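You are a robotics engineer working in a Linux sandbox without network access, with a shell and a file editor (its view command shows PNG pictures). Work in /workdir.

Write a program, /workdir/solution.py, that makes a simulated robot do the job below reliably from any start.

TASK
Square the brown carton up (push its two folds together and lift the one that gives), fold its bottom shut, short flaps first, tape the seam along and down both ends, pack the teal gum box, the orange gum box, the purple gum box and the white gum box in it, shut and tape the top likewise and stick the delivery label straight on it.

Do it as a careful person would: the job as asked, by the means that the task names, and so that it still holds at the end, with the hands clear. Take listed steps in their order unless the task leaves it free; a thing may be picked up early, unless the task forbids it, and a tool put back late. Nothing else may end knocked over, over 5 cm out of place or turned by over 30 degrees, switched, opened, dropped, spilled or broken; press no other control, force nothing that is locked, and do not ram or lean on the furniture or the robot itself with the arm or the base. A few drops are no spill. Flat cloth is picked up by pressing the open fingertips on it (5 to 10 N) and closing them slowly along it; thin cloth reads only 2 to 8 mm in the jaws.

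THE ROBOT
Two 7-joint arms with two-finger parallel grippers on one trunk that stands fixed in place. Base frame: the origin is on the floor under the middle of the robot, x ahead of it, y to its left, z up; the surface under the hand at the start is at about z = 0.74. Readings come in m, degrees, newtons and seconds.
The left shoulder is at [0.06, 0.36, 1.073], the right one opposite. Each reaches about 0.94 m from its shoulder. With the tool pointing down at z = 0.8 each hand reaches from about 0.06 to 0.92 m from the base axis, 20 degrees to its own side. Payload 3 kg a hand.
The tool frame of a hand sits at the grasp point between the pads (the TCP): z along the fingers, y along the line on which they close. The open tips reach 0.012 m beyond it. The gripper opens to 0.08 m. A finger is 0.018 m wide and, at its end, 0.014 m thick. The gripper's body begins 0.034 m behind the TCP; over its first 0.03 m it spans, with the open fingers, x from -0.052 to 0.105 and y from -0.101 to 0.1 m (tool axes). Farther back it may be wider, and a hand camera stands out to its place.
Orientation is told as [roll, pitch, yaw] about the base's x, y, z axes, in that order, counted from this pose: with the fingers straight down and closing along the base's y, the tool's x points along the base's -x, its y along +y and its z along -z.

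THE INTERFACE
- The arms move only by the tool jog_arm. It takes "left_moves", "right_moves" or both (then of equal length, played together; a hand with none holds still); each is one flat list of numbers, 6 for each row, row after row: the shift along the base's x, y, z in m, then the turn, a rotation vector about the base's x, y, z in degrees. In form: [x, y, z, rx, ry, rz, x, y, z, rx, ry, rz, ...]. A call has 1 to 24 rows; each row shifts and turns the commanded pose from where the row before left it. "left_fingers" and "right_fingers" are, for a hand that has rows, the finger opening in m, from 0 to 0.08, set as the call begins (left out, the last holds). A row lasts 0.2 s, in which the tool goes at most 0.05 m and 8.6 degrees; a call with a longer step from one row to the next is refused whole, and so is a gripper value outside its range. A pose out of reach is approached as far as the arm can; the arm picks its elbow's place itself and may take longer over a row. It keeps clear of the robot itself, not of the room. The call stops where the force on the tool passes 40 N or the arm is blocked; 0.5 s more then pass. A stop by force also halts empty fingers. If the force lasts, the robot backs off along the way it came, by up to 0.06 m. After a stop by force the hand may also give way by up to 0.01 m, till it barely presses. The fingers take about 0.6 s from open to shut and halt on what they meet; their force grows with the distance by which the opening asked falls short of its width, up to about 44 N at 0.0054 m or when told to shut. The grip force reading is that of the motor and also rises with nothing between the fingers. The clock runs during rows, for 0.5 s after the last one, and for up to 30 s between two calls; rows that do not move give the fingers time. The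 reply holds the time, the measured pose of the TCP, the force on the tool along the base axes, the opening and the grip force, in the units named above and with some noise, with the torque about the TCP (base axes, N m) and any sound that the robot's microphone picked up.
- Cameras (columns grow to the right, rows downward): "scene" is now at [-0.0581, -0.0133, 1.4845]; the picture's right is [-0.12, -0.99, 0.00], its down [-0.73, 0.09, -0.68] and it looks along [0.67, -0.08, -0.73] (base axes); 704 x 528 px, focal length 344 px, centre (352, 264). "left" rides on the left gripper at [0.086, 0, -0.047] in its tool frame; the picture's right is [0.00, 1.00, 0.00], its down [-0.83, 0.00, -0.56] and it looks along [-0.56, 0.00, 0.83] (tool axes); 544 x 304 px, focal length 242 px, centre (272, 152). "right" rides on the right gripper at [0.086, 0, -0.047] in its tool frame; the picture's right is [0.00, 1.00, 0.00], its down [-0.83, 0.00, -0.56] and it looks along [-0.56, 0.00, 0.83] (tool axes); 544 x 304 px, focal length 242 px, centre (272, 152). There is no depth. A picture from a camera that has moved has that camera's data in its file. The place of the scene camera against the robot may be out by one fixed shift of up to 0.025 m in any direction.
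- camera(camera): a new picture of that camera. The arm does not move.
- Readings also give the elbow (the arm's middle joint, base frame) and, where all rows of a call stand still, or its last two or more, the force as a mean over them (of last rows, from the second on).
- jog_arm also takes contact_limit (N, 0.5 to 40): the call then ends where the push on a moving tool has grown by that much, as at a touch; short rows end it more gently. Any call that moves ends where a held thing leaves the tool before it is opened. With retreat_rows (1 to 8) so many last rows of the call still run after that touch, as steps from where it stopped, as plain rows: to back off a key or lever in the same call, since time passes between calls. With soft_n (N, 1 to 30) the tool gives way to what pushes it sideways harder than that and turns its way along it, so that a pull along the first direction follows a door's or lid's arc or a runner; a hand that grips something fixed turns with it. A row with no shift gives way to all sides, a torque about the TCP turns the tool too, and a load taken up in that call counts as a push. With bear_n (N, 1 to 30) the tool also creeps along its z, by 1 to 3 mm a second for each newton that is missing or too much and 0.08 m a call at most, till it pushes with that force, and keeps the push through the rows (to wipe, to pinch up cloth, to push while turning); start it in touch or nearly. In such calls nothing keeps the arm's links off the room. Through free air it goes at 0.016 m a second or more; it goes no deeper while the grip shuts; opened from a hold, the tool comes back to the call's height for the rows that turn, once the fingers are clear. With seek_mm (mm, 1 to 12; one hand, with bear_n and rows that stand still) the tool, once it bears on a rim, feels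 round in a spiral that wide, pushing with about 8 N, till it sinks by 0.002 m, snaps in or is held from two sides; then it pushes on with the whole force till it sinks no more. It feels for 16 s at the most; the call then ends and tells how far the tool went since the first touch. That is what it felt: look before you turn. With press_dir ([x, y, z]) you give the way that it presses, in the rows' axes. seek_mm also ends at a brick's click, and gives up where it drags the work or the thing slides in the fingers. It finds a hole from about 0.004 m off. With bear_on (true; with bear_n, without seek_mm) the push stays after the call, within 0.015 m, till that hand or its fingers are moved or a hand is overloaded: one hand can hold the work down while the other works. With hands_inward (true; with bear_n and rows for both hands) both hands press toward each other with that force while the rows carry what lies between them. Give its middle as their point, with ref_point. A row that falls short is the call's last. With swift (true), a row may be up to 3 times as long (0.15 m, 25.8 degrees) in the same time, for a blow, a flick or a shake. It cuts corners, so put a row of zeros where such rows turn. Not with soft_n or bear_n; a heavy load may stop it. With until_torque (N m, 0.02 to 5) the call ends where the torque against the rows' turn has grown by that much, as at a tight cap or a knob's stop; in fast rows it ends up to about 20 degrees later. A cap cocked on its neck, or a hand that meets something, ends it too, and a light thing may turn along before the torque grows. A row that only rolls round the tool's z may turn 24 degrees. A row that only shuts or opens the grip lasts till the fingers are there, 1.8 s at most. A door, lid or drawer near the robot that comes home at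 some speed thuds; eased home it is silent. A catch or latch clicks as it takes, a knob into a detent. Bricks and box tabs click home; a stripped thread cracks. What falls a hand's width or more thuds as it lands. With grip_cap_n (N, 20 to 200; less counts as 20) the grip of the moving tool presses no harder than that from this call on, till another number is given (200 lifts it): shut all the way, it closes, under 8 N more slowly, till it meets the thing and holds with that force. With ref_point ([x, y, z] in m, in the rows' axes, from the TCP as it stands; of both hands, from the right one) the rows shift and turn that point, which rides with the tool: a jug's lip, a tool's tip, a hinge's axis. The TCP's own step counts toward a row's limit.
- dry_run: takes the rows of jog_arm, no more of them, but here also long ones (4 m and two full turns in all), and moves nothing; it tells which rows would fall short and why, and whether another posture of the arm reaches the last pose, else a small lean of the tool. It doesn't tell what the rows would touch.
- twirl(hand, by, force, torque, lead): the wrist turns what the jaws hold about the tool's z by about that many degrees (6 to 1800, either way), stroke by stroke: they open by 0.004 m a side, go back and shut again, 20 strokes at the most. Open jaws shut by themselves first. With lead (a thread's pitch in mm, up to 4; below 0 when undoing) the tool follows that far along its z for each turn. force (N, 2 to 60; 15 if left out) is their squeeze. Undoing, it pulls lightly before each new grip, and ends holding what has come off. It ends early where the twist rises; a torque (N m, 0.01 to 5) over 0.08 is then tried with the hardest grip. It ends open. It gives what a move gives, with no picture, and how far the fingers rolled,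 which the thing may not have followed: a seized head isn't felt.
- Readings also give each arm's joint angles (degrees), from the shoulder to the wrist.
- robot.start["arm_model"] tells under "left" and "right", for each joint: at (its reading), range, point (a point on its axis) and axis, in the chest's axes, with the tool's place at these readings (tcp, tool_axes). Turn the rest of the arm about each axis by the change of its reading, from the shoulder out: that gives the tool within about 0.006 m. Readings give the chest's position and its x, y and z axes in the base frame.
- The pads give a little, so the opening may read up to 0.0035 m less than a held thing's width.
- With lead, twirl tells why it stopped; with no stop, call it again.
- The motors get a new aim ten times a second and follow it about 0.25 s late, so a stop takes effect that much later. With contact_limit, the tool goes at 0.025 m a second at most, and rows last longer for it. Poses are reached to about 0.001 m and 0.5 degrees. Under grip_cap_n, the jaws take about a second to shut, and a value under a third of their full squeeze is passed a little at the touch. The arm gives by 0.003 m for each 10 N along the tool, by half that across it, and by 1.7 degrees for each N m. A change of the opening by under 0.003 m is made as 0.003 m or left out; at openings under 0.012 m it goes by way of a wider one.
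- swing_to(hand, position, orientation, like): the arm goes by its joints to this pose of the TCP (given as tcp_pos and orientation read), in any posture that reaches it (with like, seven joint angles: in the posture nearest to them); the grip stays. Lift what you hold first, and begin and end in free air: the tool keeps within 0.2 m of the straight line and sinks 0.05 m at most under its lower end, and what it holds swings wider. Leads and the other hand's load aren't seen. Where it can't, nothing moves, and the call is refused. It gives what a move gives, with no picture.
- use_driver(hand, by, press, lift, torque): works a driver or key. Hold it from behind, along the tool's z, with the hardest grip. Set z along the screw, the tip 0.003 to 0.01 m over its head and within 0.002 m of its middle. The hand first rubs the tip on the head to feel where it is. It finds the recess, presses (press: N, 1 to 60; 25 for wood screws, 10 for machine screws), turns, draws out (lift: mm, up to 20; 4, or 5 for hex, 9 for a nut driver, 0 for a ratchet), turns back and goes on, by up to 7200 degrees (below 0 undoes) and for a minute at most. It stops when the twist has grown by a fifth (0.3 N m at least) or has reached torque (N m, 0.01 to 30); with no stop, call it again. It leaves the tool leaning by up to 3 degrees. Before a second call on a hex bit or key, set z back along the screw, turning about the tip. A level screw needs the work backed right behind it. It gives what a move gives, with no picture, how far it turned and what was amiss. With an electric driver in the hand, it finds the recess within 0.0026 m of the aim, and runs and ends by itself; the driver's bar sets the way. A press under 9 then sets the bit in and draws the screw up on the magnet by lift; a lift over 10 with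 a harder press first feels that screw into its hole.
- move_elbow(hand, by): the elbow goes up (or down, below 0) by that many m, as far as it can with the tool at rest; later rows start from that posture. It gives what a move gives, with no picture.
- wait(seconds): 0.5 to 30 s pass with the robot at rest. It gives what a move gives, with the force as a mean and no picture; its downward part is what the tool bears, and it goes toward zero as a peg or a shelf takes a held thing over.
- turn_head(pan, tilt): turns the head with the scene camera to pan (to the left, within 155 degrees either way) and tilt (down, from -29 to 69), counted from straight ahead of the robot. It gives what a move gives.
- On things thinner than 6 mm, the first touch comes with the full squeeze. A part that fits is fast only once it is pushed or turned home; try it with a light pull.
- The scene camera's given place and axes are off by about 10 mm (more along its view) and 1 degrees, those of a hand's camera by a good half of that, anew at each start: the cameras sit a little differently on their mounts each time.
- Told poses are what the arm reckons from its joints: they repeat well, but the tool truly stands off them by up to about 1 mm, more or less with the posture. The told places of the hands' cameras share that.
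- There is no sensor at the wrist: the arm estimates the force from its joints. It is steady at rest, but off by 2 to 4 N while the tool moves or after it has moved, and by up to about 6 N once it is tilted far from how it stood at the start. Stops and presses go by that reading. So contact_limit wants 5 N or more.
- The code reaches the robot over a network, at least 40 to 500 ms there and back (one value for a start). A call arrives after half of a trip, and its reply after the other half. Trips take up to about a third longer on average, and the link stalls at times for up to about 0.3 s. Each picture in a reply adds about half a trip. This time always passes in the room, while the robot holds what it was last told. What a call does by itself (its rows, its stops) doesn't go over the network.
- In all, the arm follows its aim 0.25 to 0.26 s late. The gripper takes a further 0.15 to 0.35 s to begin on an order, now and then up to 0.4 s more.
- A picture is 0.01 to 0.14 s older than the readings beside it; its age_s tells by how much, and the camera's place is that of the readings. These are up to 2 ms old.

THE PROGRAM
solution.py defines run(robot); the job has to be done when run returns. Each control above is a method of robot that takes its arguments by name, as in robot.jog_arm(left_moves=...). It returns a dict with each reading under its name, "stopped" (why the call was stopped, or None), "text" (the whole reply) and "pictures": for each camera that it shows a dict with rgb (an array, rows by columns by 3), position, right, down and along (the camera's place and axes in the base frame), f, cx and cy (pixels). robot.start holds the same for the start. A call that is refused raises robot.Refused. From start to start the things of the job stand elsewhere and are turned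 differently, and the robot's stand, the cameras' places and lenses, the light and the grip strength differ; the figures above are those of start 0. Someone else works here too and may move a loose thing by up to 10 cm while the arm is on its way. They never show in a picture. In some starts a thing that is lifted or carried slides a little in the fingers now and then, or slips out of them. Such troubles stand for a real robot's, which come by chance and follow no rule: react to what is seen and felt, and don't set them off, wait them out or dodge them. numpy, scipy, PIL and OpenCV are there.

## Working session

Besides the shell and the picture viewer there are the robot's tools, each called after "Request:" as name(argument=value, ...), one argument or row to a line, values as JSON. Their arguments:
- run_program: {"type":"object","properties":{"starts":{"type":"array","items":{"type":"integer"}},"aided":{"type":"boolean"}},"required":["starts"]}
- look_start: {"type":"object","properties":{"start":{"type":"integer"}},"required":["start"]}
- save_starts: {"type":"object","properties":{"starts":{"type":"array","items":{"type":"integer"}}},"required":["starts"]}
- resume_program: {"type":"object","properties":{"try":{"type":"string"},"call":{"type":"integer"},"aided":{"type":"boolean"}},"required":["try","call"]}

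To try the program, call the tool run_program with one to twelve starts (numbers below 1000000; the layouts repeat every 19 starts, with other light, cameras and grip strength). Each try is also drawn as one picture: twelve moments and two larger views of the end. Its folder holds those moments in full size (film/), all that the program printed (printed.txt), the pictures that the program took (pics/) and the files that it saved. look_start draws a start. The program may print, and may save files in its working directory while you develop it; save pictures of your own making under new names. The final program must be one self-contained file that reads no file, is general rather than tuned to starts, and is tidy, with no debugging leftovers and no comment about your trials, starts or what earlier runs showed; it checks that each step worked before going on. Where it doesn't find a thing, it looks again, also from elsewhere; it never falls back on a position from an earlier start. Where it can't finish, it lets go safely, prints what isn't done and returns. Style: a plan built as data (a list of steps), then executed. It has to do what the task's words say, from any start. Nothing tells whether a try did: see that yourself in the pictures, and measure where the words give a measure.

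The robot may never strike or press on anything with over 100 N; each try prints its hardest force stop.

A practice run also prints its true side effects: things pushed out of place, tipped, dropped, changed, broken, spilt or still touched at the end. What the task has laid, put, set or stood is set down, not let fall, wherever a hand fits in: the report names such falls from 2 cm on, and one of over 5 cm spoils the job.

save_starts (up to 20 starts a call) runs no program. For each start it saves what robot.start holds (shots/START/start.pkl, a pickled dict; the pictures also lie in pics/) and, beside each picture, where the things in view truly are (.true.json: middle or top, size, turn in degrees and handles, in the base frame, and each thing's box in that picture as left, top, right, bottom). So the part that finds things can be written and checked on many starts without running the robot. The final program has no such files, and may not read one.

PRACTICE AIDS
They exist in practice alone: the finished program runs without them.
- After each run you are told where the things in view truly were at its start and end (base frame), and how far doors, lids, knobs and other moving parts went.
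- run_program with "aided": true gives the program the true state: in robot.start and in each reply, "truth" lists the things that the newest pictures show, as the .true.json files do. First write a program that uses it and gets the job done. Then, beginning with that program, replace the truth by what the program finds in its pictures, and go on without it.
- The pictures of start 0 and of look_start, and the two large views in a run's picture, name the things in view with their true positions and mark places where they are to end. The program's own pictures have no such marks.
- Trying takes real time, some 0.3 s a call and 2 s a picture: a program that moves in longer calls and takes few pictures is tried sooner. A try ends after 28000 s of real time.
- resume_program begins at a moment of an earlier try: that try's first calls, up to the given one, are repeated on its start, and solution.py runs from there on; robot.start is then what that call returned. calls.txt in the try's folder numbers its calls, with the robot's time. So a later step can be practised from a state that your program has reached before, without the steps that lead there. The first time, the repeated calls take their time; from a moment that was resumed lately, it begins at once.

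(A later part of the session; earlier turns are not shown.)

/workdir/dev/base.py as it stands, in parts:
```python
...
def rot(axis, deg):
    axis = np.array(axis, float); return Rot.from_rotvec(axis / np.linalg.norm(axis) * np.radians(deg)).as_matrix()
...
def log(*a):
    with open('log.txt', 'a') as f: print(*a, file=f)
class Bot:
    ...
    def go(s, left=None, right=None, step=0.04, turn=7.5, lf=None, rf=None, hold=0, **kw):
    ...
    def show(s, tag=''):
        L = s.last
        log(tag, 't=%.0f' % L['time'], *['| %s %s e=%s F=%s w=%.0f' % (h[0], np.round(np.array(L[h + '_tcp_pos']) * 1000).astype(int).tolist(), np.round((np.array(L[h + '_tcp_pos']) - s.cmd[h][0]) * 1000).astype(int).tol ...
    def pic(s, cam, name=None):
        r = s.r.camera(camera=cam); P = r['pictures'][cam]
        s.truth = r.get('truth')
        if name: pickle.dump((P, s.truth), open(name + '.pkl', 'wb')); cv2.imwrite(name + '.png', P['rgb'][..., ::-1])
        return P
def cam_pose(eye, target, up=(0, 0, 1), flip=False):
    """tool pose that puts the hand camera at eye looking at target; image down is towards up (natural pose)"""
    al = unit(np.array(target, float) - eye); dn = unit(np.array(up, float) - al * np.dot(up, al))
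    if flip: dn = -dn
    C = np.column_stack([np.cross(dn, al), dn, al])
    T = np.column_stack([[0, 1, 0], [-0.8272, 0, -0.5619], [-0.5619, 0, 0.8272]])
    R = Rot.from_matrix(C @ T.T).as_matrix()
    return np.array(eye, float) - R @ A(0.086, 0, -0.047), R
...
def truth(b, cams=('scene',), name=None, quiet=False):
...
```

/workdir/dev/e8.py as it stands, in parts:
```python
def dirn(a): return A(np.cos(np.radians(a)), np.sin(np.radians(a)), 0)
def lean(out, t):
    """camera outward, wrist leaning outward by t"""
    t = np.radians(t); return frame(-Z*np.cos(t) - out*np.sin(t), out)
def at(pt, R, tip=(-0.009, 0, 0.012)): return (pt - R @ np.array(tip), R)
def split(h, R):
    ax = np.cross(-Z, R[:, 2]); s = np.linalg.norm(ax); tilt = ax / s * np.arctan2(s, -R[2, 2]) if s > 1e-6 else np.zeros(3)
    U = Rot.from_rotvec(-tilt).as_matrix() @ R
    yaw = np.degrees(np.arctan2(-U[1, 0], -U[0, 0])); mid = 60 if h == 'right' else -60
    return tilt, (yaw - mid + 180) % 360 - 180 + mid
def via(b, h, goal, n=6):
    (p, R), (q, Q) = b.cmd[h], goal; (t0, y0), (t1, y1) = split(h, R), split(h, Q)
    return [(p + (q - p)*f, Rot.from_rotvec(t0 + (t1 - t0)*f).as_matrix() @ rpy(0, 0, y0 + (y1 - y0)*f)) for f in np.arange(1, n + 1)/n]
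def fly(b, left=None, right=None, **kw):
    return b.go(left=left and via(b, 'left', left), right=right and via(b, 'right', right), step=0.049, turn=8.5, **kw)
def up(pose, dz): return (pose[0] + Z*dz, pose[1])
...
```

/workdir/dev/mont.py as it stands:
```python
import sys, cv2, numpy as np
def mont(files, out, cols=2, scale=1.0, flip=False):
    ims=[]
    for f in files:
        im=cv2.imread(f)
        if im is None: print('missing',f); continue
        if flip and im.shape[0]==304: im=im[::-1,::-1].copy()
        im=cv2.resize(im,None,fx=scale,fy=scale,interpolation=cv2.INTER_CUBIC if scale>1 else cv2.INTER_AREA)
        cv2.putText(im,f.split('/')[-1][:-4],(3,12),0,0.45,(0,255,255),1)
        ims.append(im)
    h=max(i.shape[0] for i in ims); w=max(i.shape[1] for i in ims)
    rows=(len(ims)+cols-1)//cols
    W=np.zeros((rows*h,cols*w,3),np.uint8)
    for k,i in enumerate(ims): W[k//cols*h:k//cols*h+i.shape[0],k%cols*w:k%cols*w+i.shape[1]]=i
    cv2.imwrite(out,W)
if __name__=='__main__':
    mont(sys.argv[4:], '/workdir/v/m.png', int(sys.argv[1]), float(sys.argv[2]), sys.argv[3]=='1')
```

View /workdir/v/m.png

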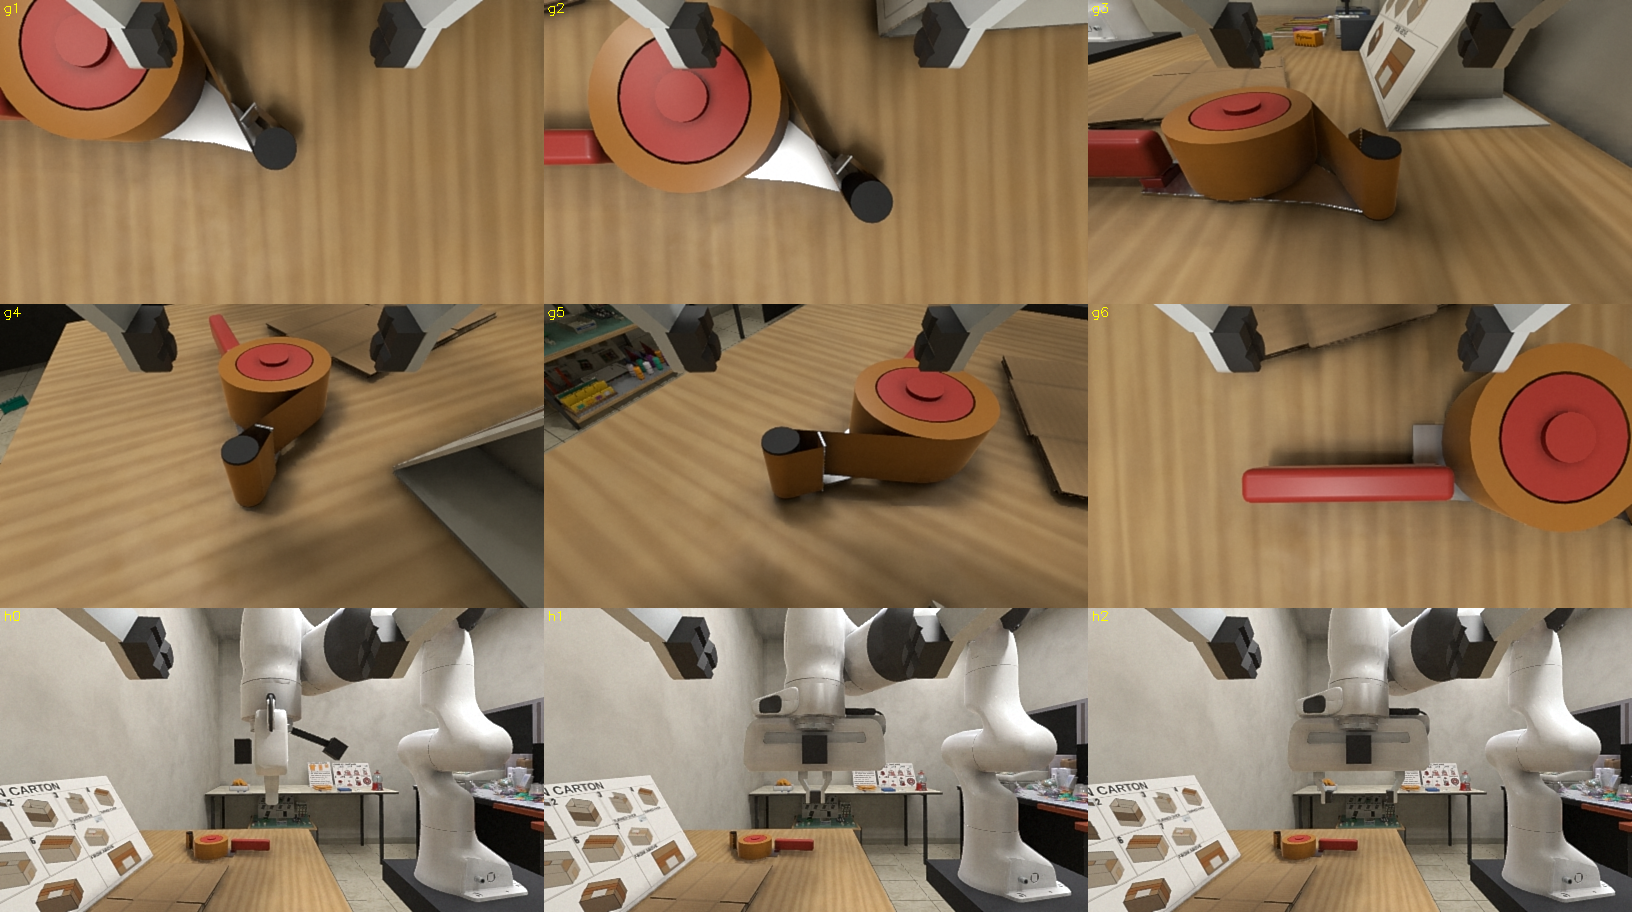

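```bash
cd /workdir && cat > dev/kin.py <<'EOF'
import numpy as np, pickle
from scipy.spatial.transform import Rotation as Rot
M = pickle.load(open('/workdir/shots/12/start.pkl','rb'))['arm_model']; CH = np.array([0,0,1.073])
def rodr(a, t):
    K = np.array([[0,-a[2],a[1]],[a[2],0,-a[0]],[-a[1],a[0],0]]); return np.eye(3) + np.sin(t)*K + (1-np.cos(t))*K@K
class Arm:
    def __init__(s, h):
        m = M[h]; s.at = np.radians(m['at']); s.ax = np.array(m['axis']); s.ax /= np.linalg.norm(s.ax,axis=1)[:,None]
        s.pt = np.array(m['point']) + CH; s.tcp = np.array(m['tcp']) + CH; s.R = Rot.from_matrix(np.array(m['tool_axes']).T).as_matrix()
        s.lo, s.hi = np.radians(np.array(m['range'])).T; s.q = s.at.copy()
    def fk(s, q):
        R = np.eye(3); t = np.zeros(3); A = []; P = []
        for i in range(7):
            A.append(R @ s.ax[i]); P.append(R @ s.pt[i] + t)
            Q = rodr(s.ax[i], q[i]-s.at[i]); t = t + R @ (s.pt[i] - Q @ s.pt[i]); R = R @ Q
        return R @ s.tcp + t, R @ s.R, np.array(A), np.array(P)
    def solve(s, p, R, it=12):
        q = s.q
        for k in range(it):
            x, Q, A, P = s.fk(q); e = np.r_[p - x, 0.3*Rot.from_matrix(R @ Q.T).as_rotvec()]
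            J = np.vstack([np.cross(A, x - P).T, 0.3*A.T]); Ji = J.T @ np.linalg.inv(J @ J.T + 1e-4*np.eye(6))
            u = (q - (s.lo+s.hi)/2)/((s.hi-s.lo)/2); g = -0.25*u**5 - 0.03*(q - s.at)*np.array([1,1,1,0,1,0,0])
            dq = Ji @ e + (np.eye(7) - Ji @ J) @ g*(k < it-3); dq *= min(1, 0.15/np.abs(dq).max())
            q = np.clip(q + dq, s.lo, s.hi)
        s.q = q; x, Q, A, P = s.fk(q); s.P = P
        return np.linalg.norm(p - x)*1000, np.degrees(np.linalg.norm(Rot.from_matrix(R @ Q.T).as_rotvec()))
    def track(s, poses):
        worst = [0, 0]; marg = np.full(7, 999.0); q4 = 999
        for p, R in poses:
            e = s.solve(p, R); worst = np.maximum(worst, e)
            marg = np.minimum(marg, np.degrees(np.minimum(s.q - s.lo, s.hi - s.q))); q4 = min(q4, np.degrees(s.q[3]))
        return 'err %.0fmm %.0fdeg margin %s q4min %.0f end %s' % (*worst, np.round(marg).astype(int).tolist(), q4, np.round(np.degrees(s.q)).astype(int).tolist())
EOF
cat > dev/g1.py <<'EOF'
ROLLER = A(0.1415, -0.0505, 0.0)
def gun_R(d, n, phi):
    """gun axes when travelling along d on a surface whose outward normal is n"""
    gz = np.cross(-n, -d); gx = rot(gz, -phi) @ -n
    return np.column_stack([gx, np.cross(gz, gx), gz])
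def run(robot):
    b = Bot(robot)
    b.go(right=cam_pose(A(0.62,-0.5,1.05), A(0.62,-0.5,0.74), up=(1,0,0)))
    T = truth(b, ('right',), 'g0', quiet=True); g = T['red tape gun']; log(g)
    c = A(*g['centre']); c[2] = 0.769; G = rot(Z, g['yaw'])
    grip = A(-0.06, -0.0186, 0.0); Rt = lean(A(-1,0,0), 35)
    P = (c + G @ grip, G @ Rt)
    fly(b, right=up(P, 0.1), rf=0.06); b.go(right=P, step=0.015); b.go(right=P, rf=0.0, hold=5); b.show('grip')
    log(b.last['right_grasp_force'], b.last['right_opening'])
    b.go(right=up(P, 0.2), step=0.02, hold=3); b.show('lift'); log(b.last['right_wrist_torque'])
    T = truth(b, ('right','scene'), 'lift', quiet=True); log(T.get('red tape gun'))
    def tool(rc, Rg): return (rc + Rg @ (grip - ROLLER), Rg @ Rt)
    d = A(-1, 0, 0); S = A(0.50, -0.0, 0.74)
    Rg = gun_R(d, Z, -25); log(Rg)
    eye = cam_pose(A(0.44, 0.17, 0.86), A(0.44, 0, 0.78))
    fly(b, right=tool(S + Z*0.1, Rg), left=up(eye, 0.1)); b.go(left=eye); b.show('over'); log(b.last['right_wrist_torque'], b.last['right_joint angles'])
    T = truth(b, ('left','scene'), 'over', quiet=True); log(T.get('red tape gun'))
    b.go(right=tool(S + Z*0.022, Rg), step=0.02, hold=2); b.show('near')
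    for z in (0.016, 0.012, 0.009, 0.006):
        b.go(right=tool(S + Z*z, Rg), step=0.003, hold=2); b.show('z %.3f' % z); log(b.last['right_wrist_torque'])
    b.pic('left', 'touch')
    for k in (1, 2, 3):
        b.go(right=tool(S + d*0.03*k + Z*0.006, Rg), step=0.006, hold=2); b.show('roll'); log(b.last['right_wrist_torque']); b.pic('left', 'roll%d' % k)
    E = S + d*0.09
    b.go(right=tool(E + Z*0.009, gun_R(d, Z, 25)), turn=4, hold=2); b.show('tilt'); b.pic('left', 'tilt')
    for k in (1, 2, 3, 4):
        b.go(right=tool(E + Z*(0.012 + 0.012*k) + d*0.012*k, gun_R(d, Z, 25)), step=0.003, hold=2); b.show('off'); log(b.last['right_wrist_torque']); b.pic('left', 'off%d' % k)
    T = truth(b, ('left','scene'), 'end', quiet=True); log(T.keys()); log(T.get('red tape gun'))
EOF
cd dev && python3 - <<'EOF'
exec(open('base.py').read()); exec(open('e8.py').read()); exec(open('g1.py').read())
from kin import *
class B: pass
grip = A(-0.06, -0.0186, 0.0); Rt = lean(A(-1,0,0), 35)
def tool(rc, Rg): return (rc + Rg @ (grip - ROLLER), Rg @ Rt)
a = Arm('right'); b=B(); b.cmd={'right':(a.tcp,a.R)}
P=(A(0.6,-0.53,0.97),Rt)
print(a.track(via(b,'right',P,20))); b.cmd['right']=P
d=A(-1,0,0); S=A(0.5,0,0.74); Rg=gun_R(d,Z,-25); print(Rg)
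Q=tool(S+Z*0.02,Rg); print(Q, split('right',Q[1]), split('right',P[1]))
print(a.track(via(b,'right',Q,20)))
print(a.track([tool(S+d*0.09,gun_R(d,Z,f)) for f in range(-25,26,5)]))
EOF
```

```text
err 0mm 0deg margin [155, 94, 157, 30, 98, 40, 108] q4min 131 end [-9, 5, -3, 137, 66, 8, -75]
[[ 0.4226  0.9063  0.    ]
 [ 0.      0.     -1.    ]
 [-0.9063  0.4226  0.    ]]
(array([0.4438, 0.    , 0.9561]), array([[-0.3462,  0.9063,  0.2424],
       [ 0.5736,  0.    ,  0.8192],
       [ 0.7424,  0.4226, -0.5198]])) (array([ 0.982 , -0.2906,  0.    ]), np.float64(-76.83358647339077)) (array([ 0.    , -0.6109,  0.    ]), np.float64(0.0))
err 0mm 0deg margin [142, 91, 147, 23, 45, 42, 112] q4min 140 end [22, 1, 17, 143, 119, 33, 7]
err 0mm 0deg margin [139, 75, 142, 20, 29, 67, 46] q4min 121 end [10, 24, 16, 121, 72, 56, 73]
```

```bash
cd /workdir/dev && cat base.py e8.py g1.py > ../solution.py
```

```text
(no output)
```

Request:
run_program(
  starts=[12],
  aided=true,
)

```text
start 12: the program ran to its end; ended at 50 s after 36 calls; force stops 2, the hardest at 40 N; side effects: tape gun is still touched; picture: runs/012_start12/film.png
truly, at the start (base frame, m): brown carton middle [0.502, -0.188, 0.742], turned -103.0 degrees; teal gum box middle [0.551, 0.181, 0.758], turned -148.0 degrees; brown carton inside top [0.462, -0.178, 0.806], turned -103.0 degrees; orange gum box middle [0.712, -0.143, 0.758], turned 179.0 degrees; purple gum box middle [0.425, 0.114, 0.758], turned -144.0 degrees; white gum box middle [0.624, 0.057, 0.758], turned -74.0 degrees; delivery label middle [0.799, 0.067, 0.815], turned -87.0 degrees; brown carton front top flap middle [0.58, -0.206, 0.742], turned to 0.0 degrees (shut 90.0, open 0.0); brown carton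 left top flap middle [0.584, -0.174, 0.748], turned to 0.0 degrees (shut 90.0, open 0.0); brown carton back top flap middle [0.552, -0.328, 0.75], turned to 0.0 degrees (shut 90.0, open 0.0); brown carton left wall middle [0.51, -0.156, 0.748], turned to 2.0 degrees (shut 90.0, open 0.0); brown carton back wall middle [0.474, -0.309, 0.75], turned to 178.0 degrees (shut 90.0, open 0.0); brown carton left bottom flap middle [0.436, -0.139, 0.748], turned to 0.0 degrees (shut 90.0, open 0.0); brown carton front bottom flap middle [0.425, -0.17, 0.742], turned to 0.0 degrees (shut 90.0, open 0.0); brown carton back bottom flap middle [0.396, -0.291, 0.75], turned to 0.0 degrees (shut 90.0, open 0.0); white lead middle [0.591, 0.28, 0.743]
truly, at the end (base frame, m): brown carton middle [0.502, -0.188, 0.742], turned -103.0 degrees; teal gum box middle [0.551, 0.181, 0.758], turned -148.0 degrees; brown carton inside top [0.462, -0.178, 0.806], turned -103.0 degrees; orange gum box middle [0.712, -0.143, 0.758], turned 179.0 degrees; purple gum box middle [0.425, 0.114, 0.758], turned -144.0 degrees; white gum box middle [0.624, 0.057, 0.758], turned -74.0 degrees; delivery label middle [0.799, 0.067, 0.815], turned -87.0 degrees; red tape gun middle [0.48, 0.003, 0.909], turned 177.0 degrees; brown carton left bottom flap middle [0.436, -0.139, 0.748], turned to 0.0 degrees (shut 90.0, open 0.0); brown carton left wall middle [0.51, -0.156, 0.748], turned to 2.0 degrees (shut 90.0, open 0.0); brown carton front bottom flap middle [0.425, -0.17, 0.742], turned to 0.0 degrees (shut 90.0, open 0.0); white lead middle [0.591, 0.28, 0.743]; brown carton left top flap middle [0.584, -0.174, 0.748], turned to 0.0 degrees (shut 90.0, open 0.0); brown carton front top flap middle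 [0.58, -0.206, 0.742], turned to 0.0 degrees (shut 90.0, open 0.0); white plug middle [0.709, 0.232, 0.746], turned -90.0 degrees; brown carton back bottom flap middle [0.396, -0.291, 0.75], turned to 0.0 degrees (shut 90.0, open 0.0)
truly, parts that move: brown carton front top flap turns from 90 (shut) to 0 (open) degrees: 0 at the start, 0 to 0 on the way, 0 at the end; brown carton left top flap turns from 90 (shut) to 0 (open) degrees: 0 at the start, 0 to 0 on the way, 0 at the end; brown carton back top flap turns from 90 (shut) to 0 (open) degrees: 0 at the start, 0 to 0 on the way, 0 at the end; brown carton left wall turns from 90 (shut) to 0 (open) degrees: 2 at the start, 2 to 2 on the way, 2 at the end; brown carton back wall turns from 90 (shut) to 0 (open) degrees: 178 at the start, 178 to 178 on the way, 178 at the end; brown carton left bottom flap turns from 90 (shut) to 0 (open) degrees: 0 at the start, 0 to 0 on the way, 0 at the end; brown carton front bottom flap turns from 90 (shut) to 0 (open) degrees: 0 at the start, 0 to 0 on the way, 0 at the end; brown carton back bottom flap turns from 90 (shut) to 0 (open) degrees: 0 at the start, 0 to 0 on the way, 0 at the end
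```

```bash
cd /workdir && dev/L; d=runs/$(ls runs | sort -n | tail -1); python3 dev/mont.py 3 1 1 $d/over_left.png $d/touch.png $d/roll1.png $d/roll3.png $d/tilt.png $d/off1.png $d/off2.png $d/off3.png $d/off4.png
```

```text
012_start12 12:59:20
{'name': 'red tape gun','centre': [0.666,-0.52,0.769],'size': [0.307,0.125,0.058],'yaw': 24.0,'tilt': 0,'foot_top_z': [0.74,0.798],'handles': [[0.588,-0.574,0.769]]}
grip t=11 | l [538,177,1074] e=[0,0,0] F=[-1,1,-1] w=80 | r [619,-561,769] e=[0,0,0] F=[-1,0,-1] w=22
32.7 0.022
lift t=15 | l [538,177,1074] e=[0,0,0] F=[0,1,0] w=80 | r [618,-562,969] e=[-1,0,0] F=[-2,1,-6] w=22
[-0.05,-0.08,-0.09]
{'name': 'red tape gun','centre': [0.666,-0.522,0.968],'size': [0.307,0.125,0.058],'yaw': 24.0,'tilt': 0,'foot_top_z': [0.938,0.998],'handles': [[0.587,-0.575,0.969]]}
[[ 0.4226  0.9063  0.    ]
 [ 0.      0.     -1.    ]
 [-0.9063  0.4226  0.    ]]
over t=21 | l [440,72,862] e=[0,0,-1] F=[0,0,1] w=80 | r [444,0,1036] e=[0,0,0] F=[-1,0,-5] w=22
[0.16,0.03,-0.12] [-11.8,-15.5,50.3,144.9,108.4,39.0,28.2]
{'name': 'red tape gun','centre': [0.485,-0.001,0.988],'size': [0.307,0.125,0.058],'yaw': 0.0,'tilt': 90,'foot_top_z': [0.823,1.154],'handles': [[0.43,-0.001,1.066]]}
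near t=23 | l [440,72,863] e=[0,0,-1] F=[1,0,0] w=80 | r [444,0,957] e=[0,0,-1] F=[-1,1,-4] w=22
z 0.016 t=24 | l [440,72,863] e=[0,0,-1] F=[0,0,0] w=80 | r [444,0,952] e=[0,0,0] F=[-1,1,-4] w=22
[0.04,-0.02,-0.14]
z 0.012 t=26 | l [439,72,863] e=[-1,0,-1] F=[0,0,0] w=80 | r [444,0,948] e=[0,0,0] F=[0,2,2] w=22
[0.04,-0.03,0.11]
z 0.009 t=27 | l [439,72,863] e=[-1,0,-1] F=[0,0,0] w=80 | r [444,1,948] e=[0,1,3] F=[-2,1,9] w=22
[-0.11,-0.21,0.01]
z 0.006 t=28 | l [439,72,863] e=[-1,0,-1] F=[0,0,0] w=80 | r [444,0,947] e=[0,0,5] F=[-2,2,15] w=22
[-0.29,-0.54,-0.02]
roll t=31 | l [439,72,863] e=[-1,0,-1] F=[0,0,0] w=80 | r [415,0,946] e=[2,0,4] F=[2,2,10] w=22
[0.19,-0.88,0.07]
roll t=33 | l [439,72,863] e=[-1,0,-1] F=[0,0,0] w=80 | r [385,0,946] e=[2,0,4] F=[1,1,8] w=22
[0.27,-0.84,0.0]
roll t=35 | l [439,72,863] e=[-1,0,-1] F=[0,-1,0] w=80 | r [355,0,946] e=[1,0,4] F=[2,1,8] w=22
[0.08,-0.8,0.0]
STOPPED stopped in row 7 (right hand): the force on the tool passed its limit at 40 N (the readings are from after the
tilt t=37 | l [440,73,862] e=[0,1,-1] F=[0,0,0] w=80 | r [429,0,947] e=[0,0,0] F=[0,0,6] w=27
STOPPED stopped in row 19 (right hand): the force on the tool passed its limit at 40 N (the readings are from after th
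off t=42 | l [440,73,863] e=[0,1,-1] F=[0,0,0] w=80 | r [482,0,947] e=[0,0,0] F=[0,0,5] w=27
[-0.12,0.26,-0.22]
off t=44 | l [440,72,863] e=[0,0,-1] F=[0,0,-1] w=80 | r [500,0,944] e=[0,0,-2] F=[0,-2,-4] w=27
[0.29,-0.06,-0.11]
off t=47 | l [440,72,863] e=[0,0,-1] F=[0,0,0] w=80 | r [487,1,955] e=[-1,1,-2] F=[0,-1,-4] w=27
[0.09,-0.13,-0.02]
off t=49 | l [439,72,863] e=[-1,0,-1] F=[0,0,-1] w=80 | r [476,1,967] e=[0,1,-2] F=[1,0,-4] w=27
[0.03,-0.06,0.07]
dict_keys(['brown carton','brown carton inside','orange gum box','purple gum box','white gum box','delivery label','red tape gun','brown carton left bottom flap','brown carton left wall','brown carton front bottom flap','white lead','brown carton left top flap','brown carton front top flap','brown carton back bottom flap','brown carton back wall','brown carton back top flap'])
{'name': 'red tape gun','centre': [0.48,0.003,0.909],'size': [0.307,0.125,0.058],'yaw': 177.0,'tilt': 91,'foot_top_z': [0.745,1.073],'handles': [[0.484,0.0,1.004]]}
```

View /workdir/v/m.png

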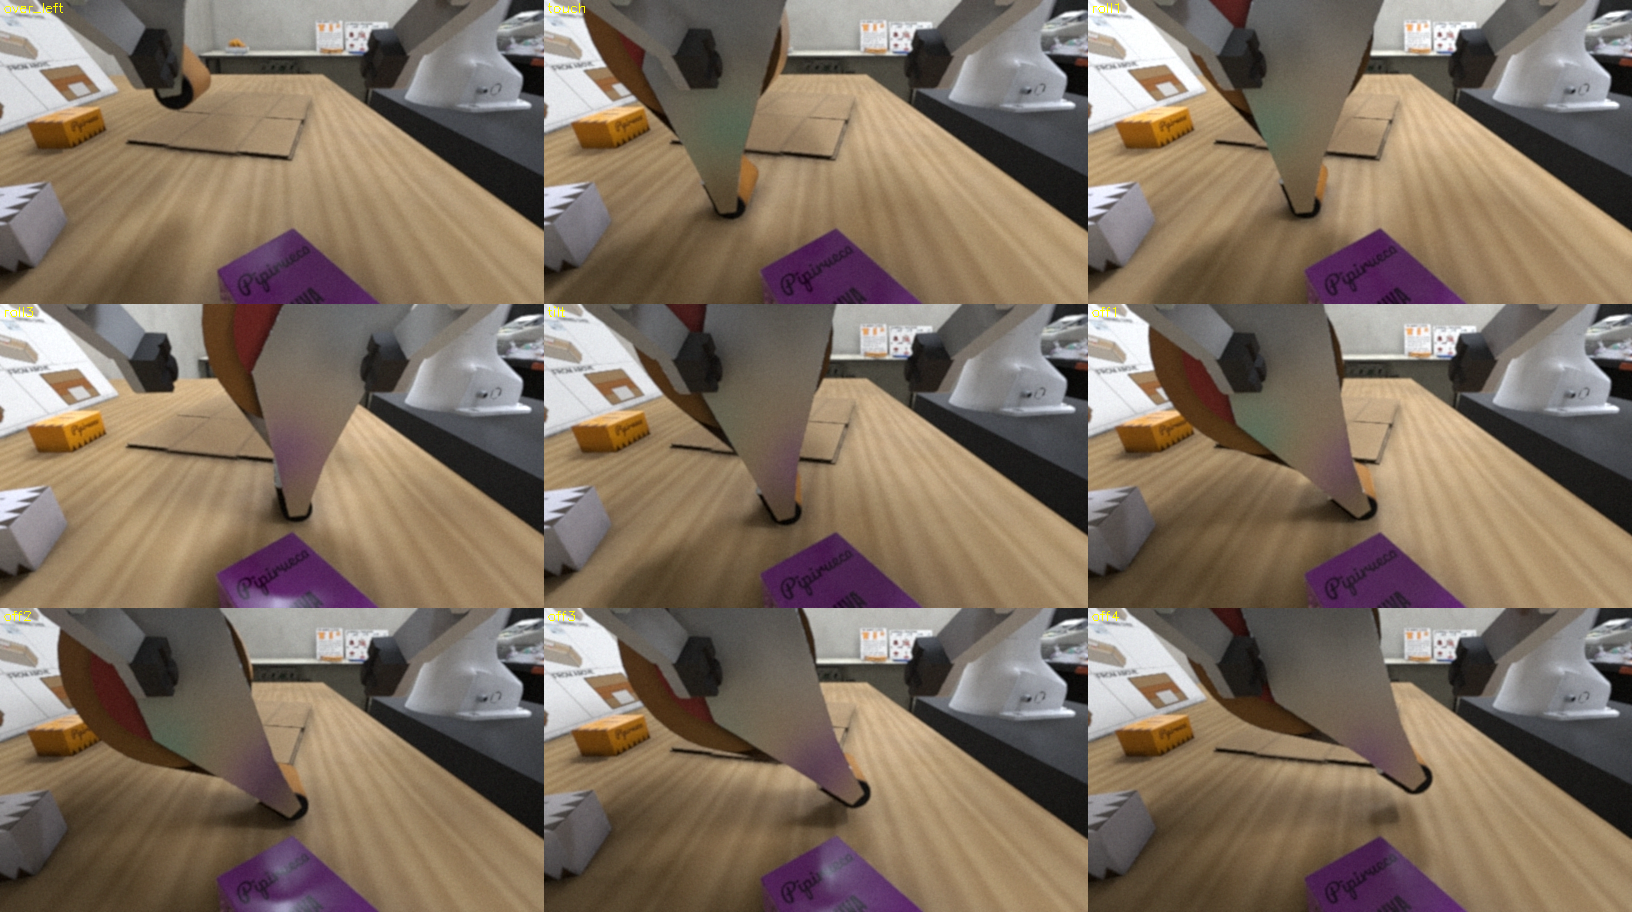

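```bash
cd /workdir/dev && python3 - <<'EOF'
s=open('g1.py').read()
i=s.index("    d = A(-1, 0, 0); S")
s=s[:i]+'''    d = A(-1, 0, 0); S = A(0.53, -0.27, 0.752)
    Rg = gun_R(d, Z, -25)
    eye = cam_pose(A(0.47, -0.10, 0.86), A(0.47, -0.27, 0.78))
    fly(b, right=tool(S + Z*0.1, Rg), left=up(eye, 0.1)); b.go(left=eye); b.show('over'); log(b.last['right_wrist_torque'], b.last['right_joint angles'])
    b.go(right=tool(S + Z*0.022, Rg), step=0.02, hold=2); b.show('near')
    for z in (0.012, 0.009):
        b.go(right=tool(S + Z*z, Rg), step=0.003, hold=2); b.show('z %.3f' % z); log(b.last['right_wrist_torque'])
    b.pic('left', 'touch')
    for k in (1, 2, 3):
        b.go(right=tool(S + d*0.03*k + Z*0.009, Rg), step=0.006, hold=2); b.show('roll'); log(b.last['right_wrist_torque']); b.pic('left', 'roll%d' % k)
    E = S + d*0.09
    b.go(right=[tool(E + Z*0.010, gun_R(d, Z, f)) for f in range(-20, 26, 5)], turn=4, hold=2); b.show('tilt'); b.pic('left', 'tilt')
    for k in (1, 2, 3, 4):
        b.go(right=tool(E + Z*(0.012 + 0.012*k) + d*0.012*k, gun_R(d, Z, 25)), step=0.003, hold=2); b.show('off'); log(b.last['right_wrist_torque']); b.pic('left', 'off%d' % k)
    T = truth(b, ('left','scene'), 'end', quiet=True); log(T.keys()); log(T.get('red tape gun'))
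'''
open('g2.py','w').write(s)
EOF
cat base.py e8.py g2.py > ../solution.py
```

```text
(no output)
```

Request:
run_program(
  starts=[12],
  aided=true,
)

```text
start 12: the program ran to its end; ended at 48 s after 32 calls; force stops 0; side effects: tape gun is still touched; picture: runs/013_start12/film.png
truly, at the start (base frame, m): brown carton middle [0.502, -0.188, 0.742], turned -103.0 degrees; teal gum box middle [0.551, 0.181, 0.758], turned -148.0 degrees; brown carton inside top [0.462, -0.178, 0.806], turned -103.0 degrees; orange gum box middle [0.712, -0.143, 0.758], turned 179.0 degrees; purple gum box middle [0.425, 0.114, 0.758], turned -144.0 degrees; white gum box middle [0.624, 0.057, 0.758], turned -74.0 degrees; delivery label middle [0.799, 0.067, 0.815], turned -87.0 degrees; brown carton front top flap middle [0.58, -0.206, 0.742], turned to 0.0 degrees (shut 90.0, open 0.0); brown carton left top flap middle [0.584, -0.174, 0.748], turned to 0.0 degrees (shut 90.0, open 0.0); brown carton back top flap middle [0.552, -0.328, 0.75], turned to 0.0 degrees (shut 90.0, open 0.0); brown carton left wall middle [0.51, -0.156, 0.748], turned to 2.0 degrees (shut 90.0, open 0.0); brown carton back wall middle [0.474, -0.309, 0.75], turned to 178.0 degrees (shut 90.0, open 0.0); brown carton left bottom flap middle [0.436, -0.139, 0.748], turned to 0.0 degrees (shut 90.0, open 0.0); brown carton front bottom flap middle [0.425, -0.17, 0.742], turned to 0.0 degrees (shut 90.0, open 0.0); brown carton back bottom flap middle [0.396, -0.291, 0.75], turned to 0.0 degrees (shut 90.0, open 0.0); white lead middle [0.591, 0.28, 0.743]
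truly, at the end (base frame, m): teal gum box middle [0.551, 0.181, 0.758], turned -148.0 degrees; brown carton inside top [0.462, -0.178, 0.806], turned -103.0 degrees; orange gum box middle [0.712, -0.143, 0.758], turned 179.0 degrees; purple gum box middle [0.425, 0.114, 0.758], turned -144.0 degrees; white gum box middle [0.624, 0.057, 0.758], turned -74.0 degrees; red tape gun middle [0.496, -0.27, 0.919], turned 180.0 degrees; brown carton left wall middle [0.51, -0.156, 0.748], turned to 2.0 degrees (shut 90.0, open 0.0); brown carton front bottom flap middle [0.425, -0.169, 0.742], turned to 0.1 degrees (shut 90.0, open 0.0); brown carton left bottom flap middle [0.436, -0.139, 0.748], turned to 0.0 degrees (shut 90.0, open 0.0); brown carton back wall middle [0.474, -0.309, 0.75], turned to 178.0 degrees (shut 90.0, open 0.0); brown carton left top flap middle [0.584, -0.174, 0.748], turned to 0.0 degrees (shut 90.0, open 0.0); brown carton front top flap middle [0.58, -0.206, 0.742], turned to 0.1 degrees (shut 90.0, open 0.0); brown carton back bottom flap middle [0.396, -0.291, 0.75], turned to 0.0 degrees (shut 90.0, open 0.0); brown carton back top flap middle [0.552, -0.328, 0.75], turned to 0.0 degrees (shut 90.0, open 0.0); carton leaflet middle [0.925, -0.25, 0.873], turned -90.0 degrees
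truly, parts that move: brown carton front top flap turns from 90 (shut) to 0 (open) degrees: 0 at the start, 0 to 0.1 on the way, 0.1 at the end; brown carton left top flap turns from 90 (shut) to 0 (open) degrees: 0 at the start, 0 to 0 on the way, 0 at the end; brown carton back top flap turns from 90 (shut) to 0 (open) degrees: 0 at the start, 0 to 0 on the way, 0 at the end; brown carton left wall turns from 90 (shut) to 0 (open) degrees: 2 at the start, 2 to 2 on the way, 2 at the end; brown carton back wall turns from 90 (shut) to 0 (open) degrees: 178 at the start, 178 to 178 on the way, 178 at the end; brown carton left bottom flap turns from 90 (shut) to 0 (open) degrees: 0 at the start, 0 to 0 on the way, 0 at the end; brown carton front bottom flap turns from 90 (shut) to 0 (open) degrees: 0 at the start, 0 to 0.1 on the way, 0.1 at the end; brown carton back bottom flap turns from 90 (shut) to 0 (open) degrees: 0 at the start, 0 to 0 on the way, 0 at the end
```

```bash
cd /workdir && dev/L | tail -n +7; d=runs/$(ls runs | sort -n | tail -1); python3 dev/mont.py 3 1 1 $d/touch.png $d/roll1.png $d/roll2.png $d/roll3.png $d/tilt.png $d/off1.png $d/off2.png $d/off3.png $d/off4.png
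```

```text
{'name': 'red tape gun','centre': [0.666,-0.522,0.968],'size': [0.307,0.125,0.058],'yaw': 24.0,'tilt': 0,'foot_top_z': [0.938,0.998],'handles': [[0.587,-0.575,0.969]]}
over t=21 | l [470,-198,863] e=[0,0,0] F=[0,1,1] w=80 | r [473,-269,1049] e=[-1,1,0] F=[0,-1,-5] w=22
[0.29,-0.06,-0.1] [-35.9,-23.4,27.2,152.7,77.3,72.7,22.8]
near t=22 | l [470,-198,862] e=[0,0,-1] F=[0,0,-1] w=80 | r [473,-270,970] e=[-1,0,0] F=[-1,0,-4] w=22
z 0.012 t=24 | l [470,-197,862] e=[0,1,-1] F=[0,0,-1] w=80 | r [473,-270,961] e=[0,0,0] F=[-1,1,-3] w=22
[-0.09,-0.06,0.01]
z 0.009 t=25 | l [470,-197,863] e=[0,1,-1] F=[0,0,-1] w=80 | r [473,-270,960] e=[-1,-1,2] F=[0,2,4] w=22
[-0.01,-0.3,0.07]
roll t=28 | l [470,-197,862] e=[0,1,-1] F=[0,0,-1] w=80 | r [443,-270,959] e=[0,0,2] F=[1,0,2] w=22
[0.1,-0.51,-0.02]
roll t=30 | l [470,-197,863] e=[0,1,-1] F=[0,1,0] w=80 | r [413,-270,959] e=[-1,0,2] F=[0,2,4] w=22
[0.01,-0.42,0.02]
roll t=32 | l [470,-197,862] e=[0,1,-1] F=[0,1,0] w=80 | r [383,-270,960] e=[0,0,2] F=[0,1,3] w=22
[0.16,-0.4,-0.08]
tilt t=37 | l [470,-197,862] e=[0,1,-1] F=[-1,0,0] w=80 | r [553,-270,932] e=[-1,0,1] F=[0,-1,2] w=22
off t=40 | l [470,-197,862] e=[0,1,-1] F=[0,1,0] w=80 | r [542,-270,945] e=[0,0,0] F=[2,-1,-4] w=22
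[0.0,-0.01,0.14]
off t=42 | l [470,-197,862] e=[0,1,-1] F=[0,1,0] w=80 | r [530,-270,957] e=[0,0,0] F=[2,0,-4] w=22
[0.08,-0.05,-0.12]
off t=45 | l [470,-197,862] e=[0,1,-1] F=[0,1,0] w=80 | r [518,-270,969] e=[0,0,0] F=[2,-1,-4] w=22
[0.32,-0.06,-0.06]
off t=47 | l [470,-197,862] e=[0,1,-1] F=[-1,0,0] w=80 | r [506,-270,981] e=[0,1,0] F=[1,-1,-5] w=22
[0.25,-0.15,0.03]
dict_keys(['teal gum box','brown carton inside','orange gum box','purple gum box','white gum box','delivery label','red tape gun','brown carton left wall','brown carton front bottom flap','brown carton left bottom flap','brown carton back wall','brown carton left top flap','brown carton front top flap','brown carton back bottom flap','brown carton back top flap','carton leaflet'])
{'name': 'red tape gun','centre': [0.496,-0.269,0.919],'size': [0.307,0.125,0.058],'yaw': 180.0,'tilt': 90,'foot_top_z': [0.754,1.085],'handles': [[0.52,-0.27,1.011]]}
```

View /workdir/v/m.png

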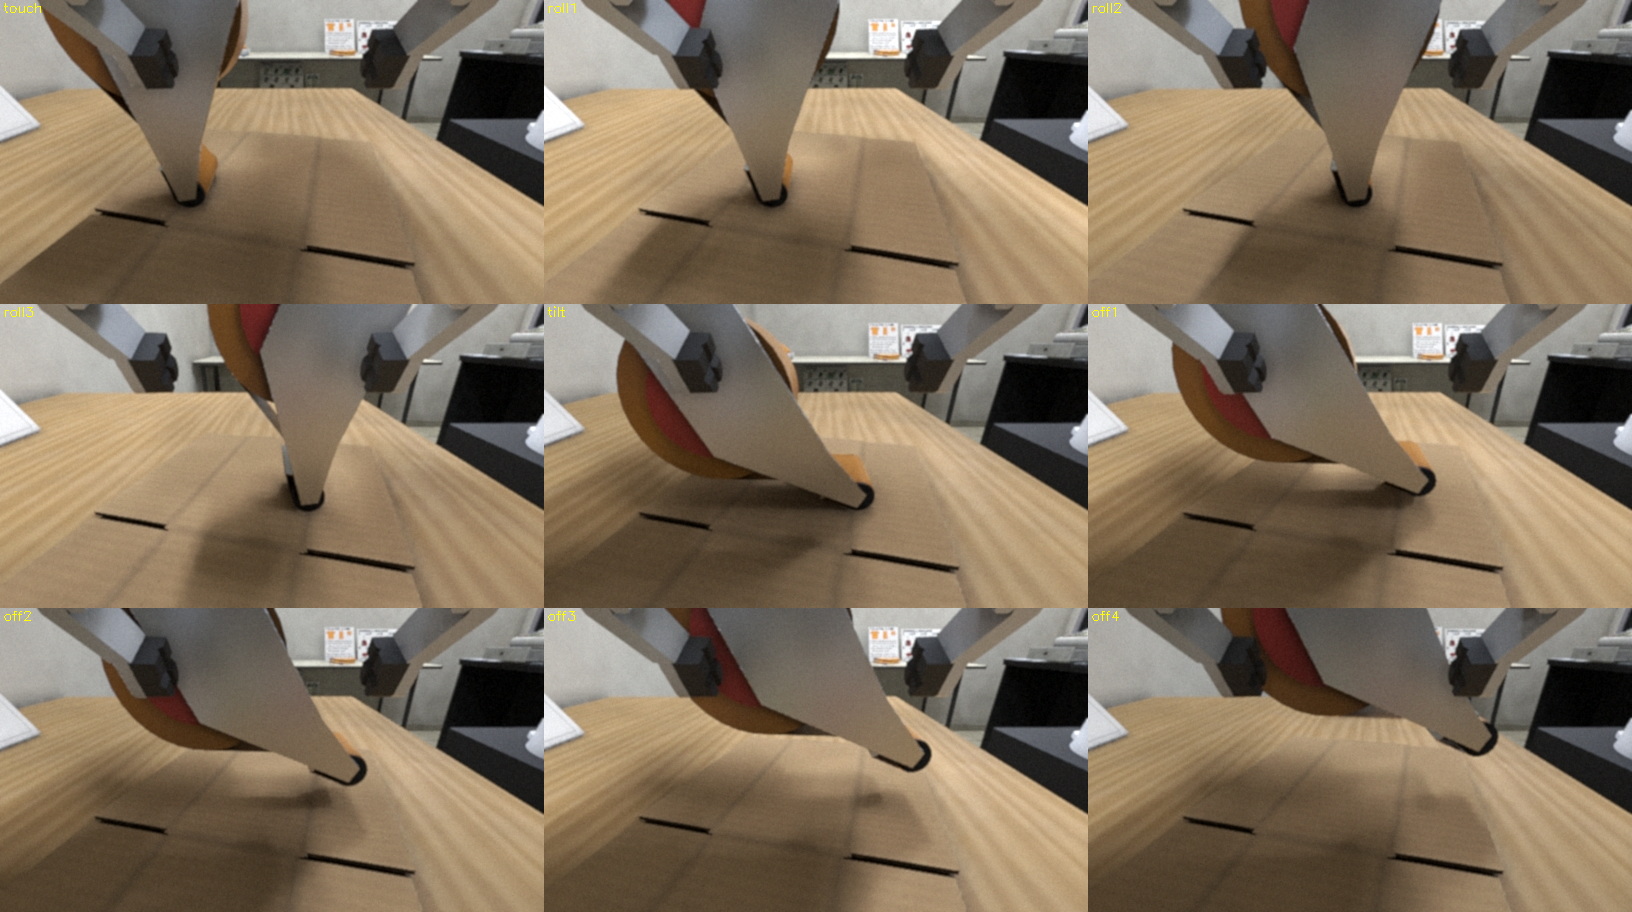

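```bash
cd /workdir && cat runs/013_start12/calls.txt | cut -c1-110 | head -14; cd dev; cat > g3.py <<'EOF'
ROLLER = A(0.1415, -0.0505, 0.0)
def gun_R(d, n, phi):
    gz = np.cross(-n, -d); gx = rot(gz, -phi) @ -n
    return np.column_stack([gx, np.cross(gz, gx), gz])
def run(robot):
    b = Bot(robot)
    grip = A(-0.06, -0.0186, 0.0); Rt = lean(A(-1,0,0), 35)
    def tool(rc, Rg): return (rc + Rg @ (grip - ROLLER), Rg @ Rt)
    c = A(0.502,-0.188,0.752); ex = dirn(-103); ey = np.cross(Z, ex); d = -ey
    eye = cam_pose(A(0.47, 0.0, 0.88), A(0.47, -0.2, 0.76))
    fly(b, right=tool(c + Z*0.1, gun_R(d, Z, -25)), left=up(eye, 0.1)); b.go(left=eye)
    k = 0
    for x, phi, z, sgn in ((-0.0325, -25, 0.004, 1), (-0.0325, 10, 0.004, 1), (-0.0325, 33, 0.004, 1), (-0.0325, -55, 0.0, 1), (-0.0325, 0, 0.005, -1), (0.125, -10, 0.003, 1)):
        S = c + ex*x - d*0.04*sgn; Rg = gun_R(d, Z, phi); k += 1
        b.go(right=tool(S + Z*0.08, Rg)); b.go(right=tool(S + Z*0.025, Rg), step=0.02, hold=1)
        b.go(right=tool(S + Z*z, Rg), step=0.004, hold=2); b.show('press %d' % phi)
        b.go(right=tool(S + Z*z + d*0.08*sgn, Rg), step=0.008, hold=2); b.show('roll')
        b.go(right=tool(S + Z*0.04 + d*0.09*sgn, Rg), step=0.008, hold=2); b.show('off'); b.pic('left', 'k%d' % k)
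        b.go(right=up(b.cmd['right'], 0.06))
EOF
cat base.py e8.py g3.py > ../solution.py
```

```text
1 2.7 s jog_arm
2 2.8 s camera
3 5.9 s jog_arm
4 8.7 s jog_arm
5 11.3 s jog_arm
6 14.7 s jog_arm
7 14.8 s camera
8 14.9 s camera
9 19.3 s jog_arm
10 20.6 s jog_arm
11 22.4 s jog_arm
12 24.2 s jog_arm
13 25.4 s jog_arm
14 25.5 s camera
```

Request:
resume_program(
  try="013_start12",
  call=6,
  aided=true,
)

```text
start 12: the program ran to its end; ended at 88 s after 44 calls; force stops 0; side effects: tape gun is still touched; picture: runs/014_start12/film.png
truly, at the start (base frame, m): brown carton middle [0.502, -0.188, 0.742], turned -103.0 degrees; teal gum box middle [0.551, 0.181, 0.758], turned -148.0 degrees; brown carton inside top [0.462, -0.178, 0.806], turned -103.0 degrees; orange gum box middle [0.712, -0.143, 0.758], turned 179.0 degrees; purple gum box middle [0.425, 0.114, 0.758], turned -144.0 degrees; white gum box middle [0.624, 0.057, 0.758], turned -74.0 degrees; delivery label middle [0.799, 0.067, 0.815], turned -87.0 degrees; brown carton front top flap middle [0.58, -0.206, 0.742], turned to 0.0 degrees (shut 90.0, open 0.0); brown carton left top flap middle [0.584, -0.174, 0.748], turned to 0.0 degrees (shut 90.0, open 0.0); brown carton back top flap middle [0.552, -0.328, 0.75], turned to 0.0 degrees (shut 90.0, open 0.0); brown carton left wall middle [0.51, -0.156, 0.748], turned to 2.0 degrees (shut 90.0, open 0.0); brown carton back wall middle [0.474, -0.309, 0.75], turned to 178.0 degrees (shut 90.0, open 0.0); brown carton left bottom flap middle [0.436, -0.139, 0.748], turned to 0.0 degrees (shut 90.0, open 0.0); brown carton front bottom flap middle [0.425, -0.17, 0.742], turned to 0.0 degrees (shut 90.0, open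 0.0); brown carton back bottom flap middle [0.396, -0.291, 0.75], turned to 0.0 degrees (shut 90.0, open 0.0); white lead middle [0.591, 0.28, 0.743]
truly, at the end (base frame, m): brown carton middle [0.343, -0.168, 0.742], turned -105.0 degrees; teal gum box middle [0.551, 0.181, 0.758], turned -148.0 degrees; brown carton inside top [0.302, -0.157, 0.806], turned -105.0 degrees; orange gum box middle [0.712, -0.143, 0.758], turned 179.0 degrees; purple gum box middle [0.425, 0.114, 0.758], turned -144.0 degrees; delivery label middle [0.799, 0.067, 0.815], turned -87.0 degrees; red tape gun middle [0.444, -0.315, 0.949], turned -67.0 degrees; brown carton left top flap middle [0.425, -0.156, 0.748], turned to 0.5 degrees (shut 90.0, open 0.0); brown carton front top flap middle [0.42, -0.189, 0.742], turned to 0.0 degrees (shut 90.0, open 0.0); brown carton left wall middle [0.351, -0.136, 0.748], turned to 2.0 degrees (shut 90.0, open 0.0); brown carton left bottom flap middle [0.278, -0.117, 0.748], turned to 0.0 degrees (shut 90.0, open 0.0); brown carton front bottom flap middle [0.265, -0.147, 0.742], turned to 0.1 degrees (shut 90.0, open 0.0); brown carton back top flap middle [0.388, -0.309, 0.75], turned to 0.6 degrees (shut 90.0, open 0.0); brown carton back wall middle [0.31, -0.288, 0.75], turned to 178.0 degrees (shut 90.0, open 0.0); brown carton back bottom flap middle [0.233, -0.268, 0.75], turned to 0.0 degrees (shut 90.0, open 0.0); white lead middle [0.591, 0.28, 0.743]
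truly, parts that move: brown carton front top flap turns from 90 (shut) to 0 (open) degrees: 0 at the start, 0 to 0.1 on the way, 0 at the end; brown carton left top flap turns from 90 (shut) to 0 (open) degrees: 0 at the start, 0 to 0.5 on the way, 0.5 at the end; brown carton back top flap turns from 90 (shut) to 0 (open) degrees: 0 at the start, 0 to 0.6 on the way, 0.6 at the end; brown carton left wall turns from 90 (shut) to 0 (open) degrees: 2 at the start, 2 to 2 on the way, 2 at the end; brown carton back wall turns from 90 (shut) to 0 (open) degrees: 178 at the start, 178 to 178 on the way, 178 at the end; brown carton left bottom flap turns from 90 (shut) to 0 (open) degrees: 0 at the start, 0 to 0 on the way, 0 at the end; brown carton front bottom flap turns from 90 (shut) to 0 (open) degrees: 0 at the start, 0 to 0.1 on the way, 0.1 at the end; brown carton back bottom flap turns from 90 (shut) to 0 (open) degrees: 0 at the start, 0 to 0 on the way, 0 at the end
```

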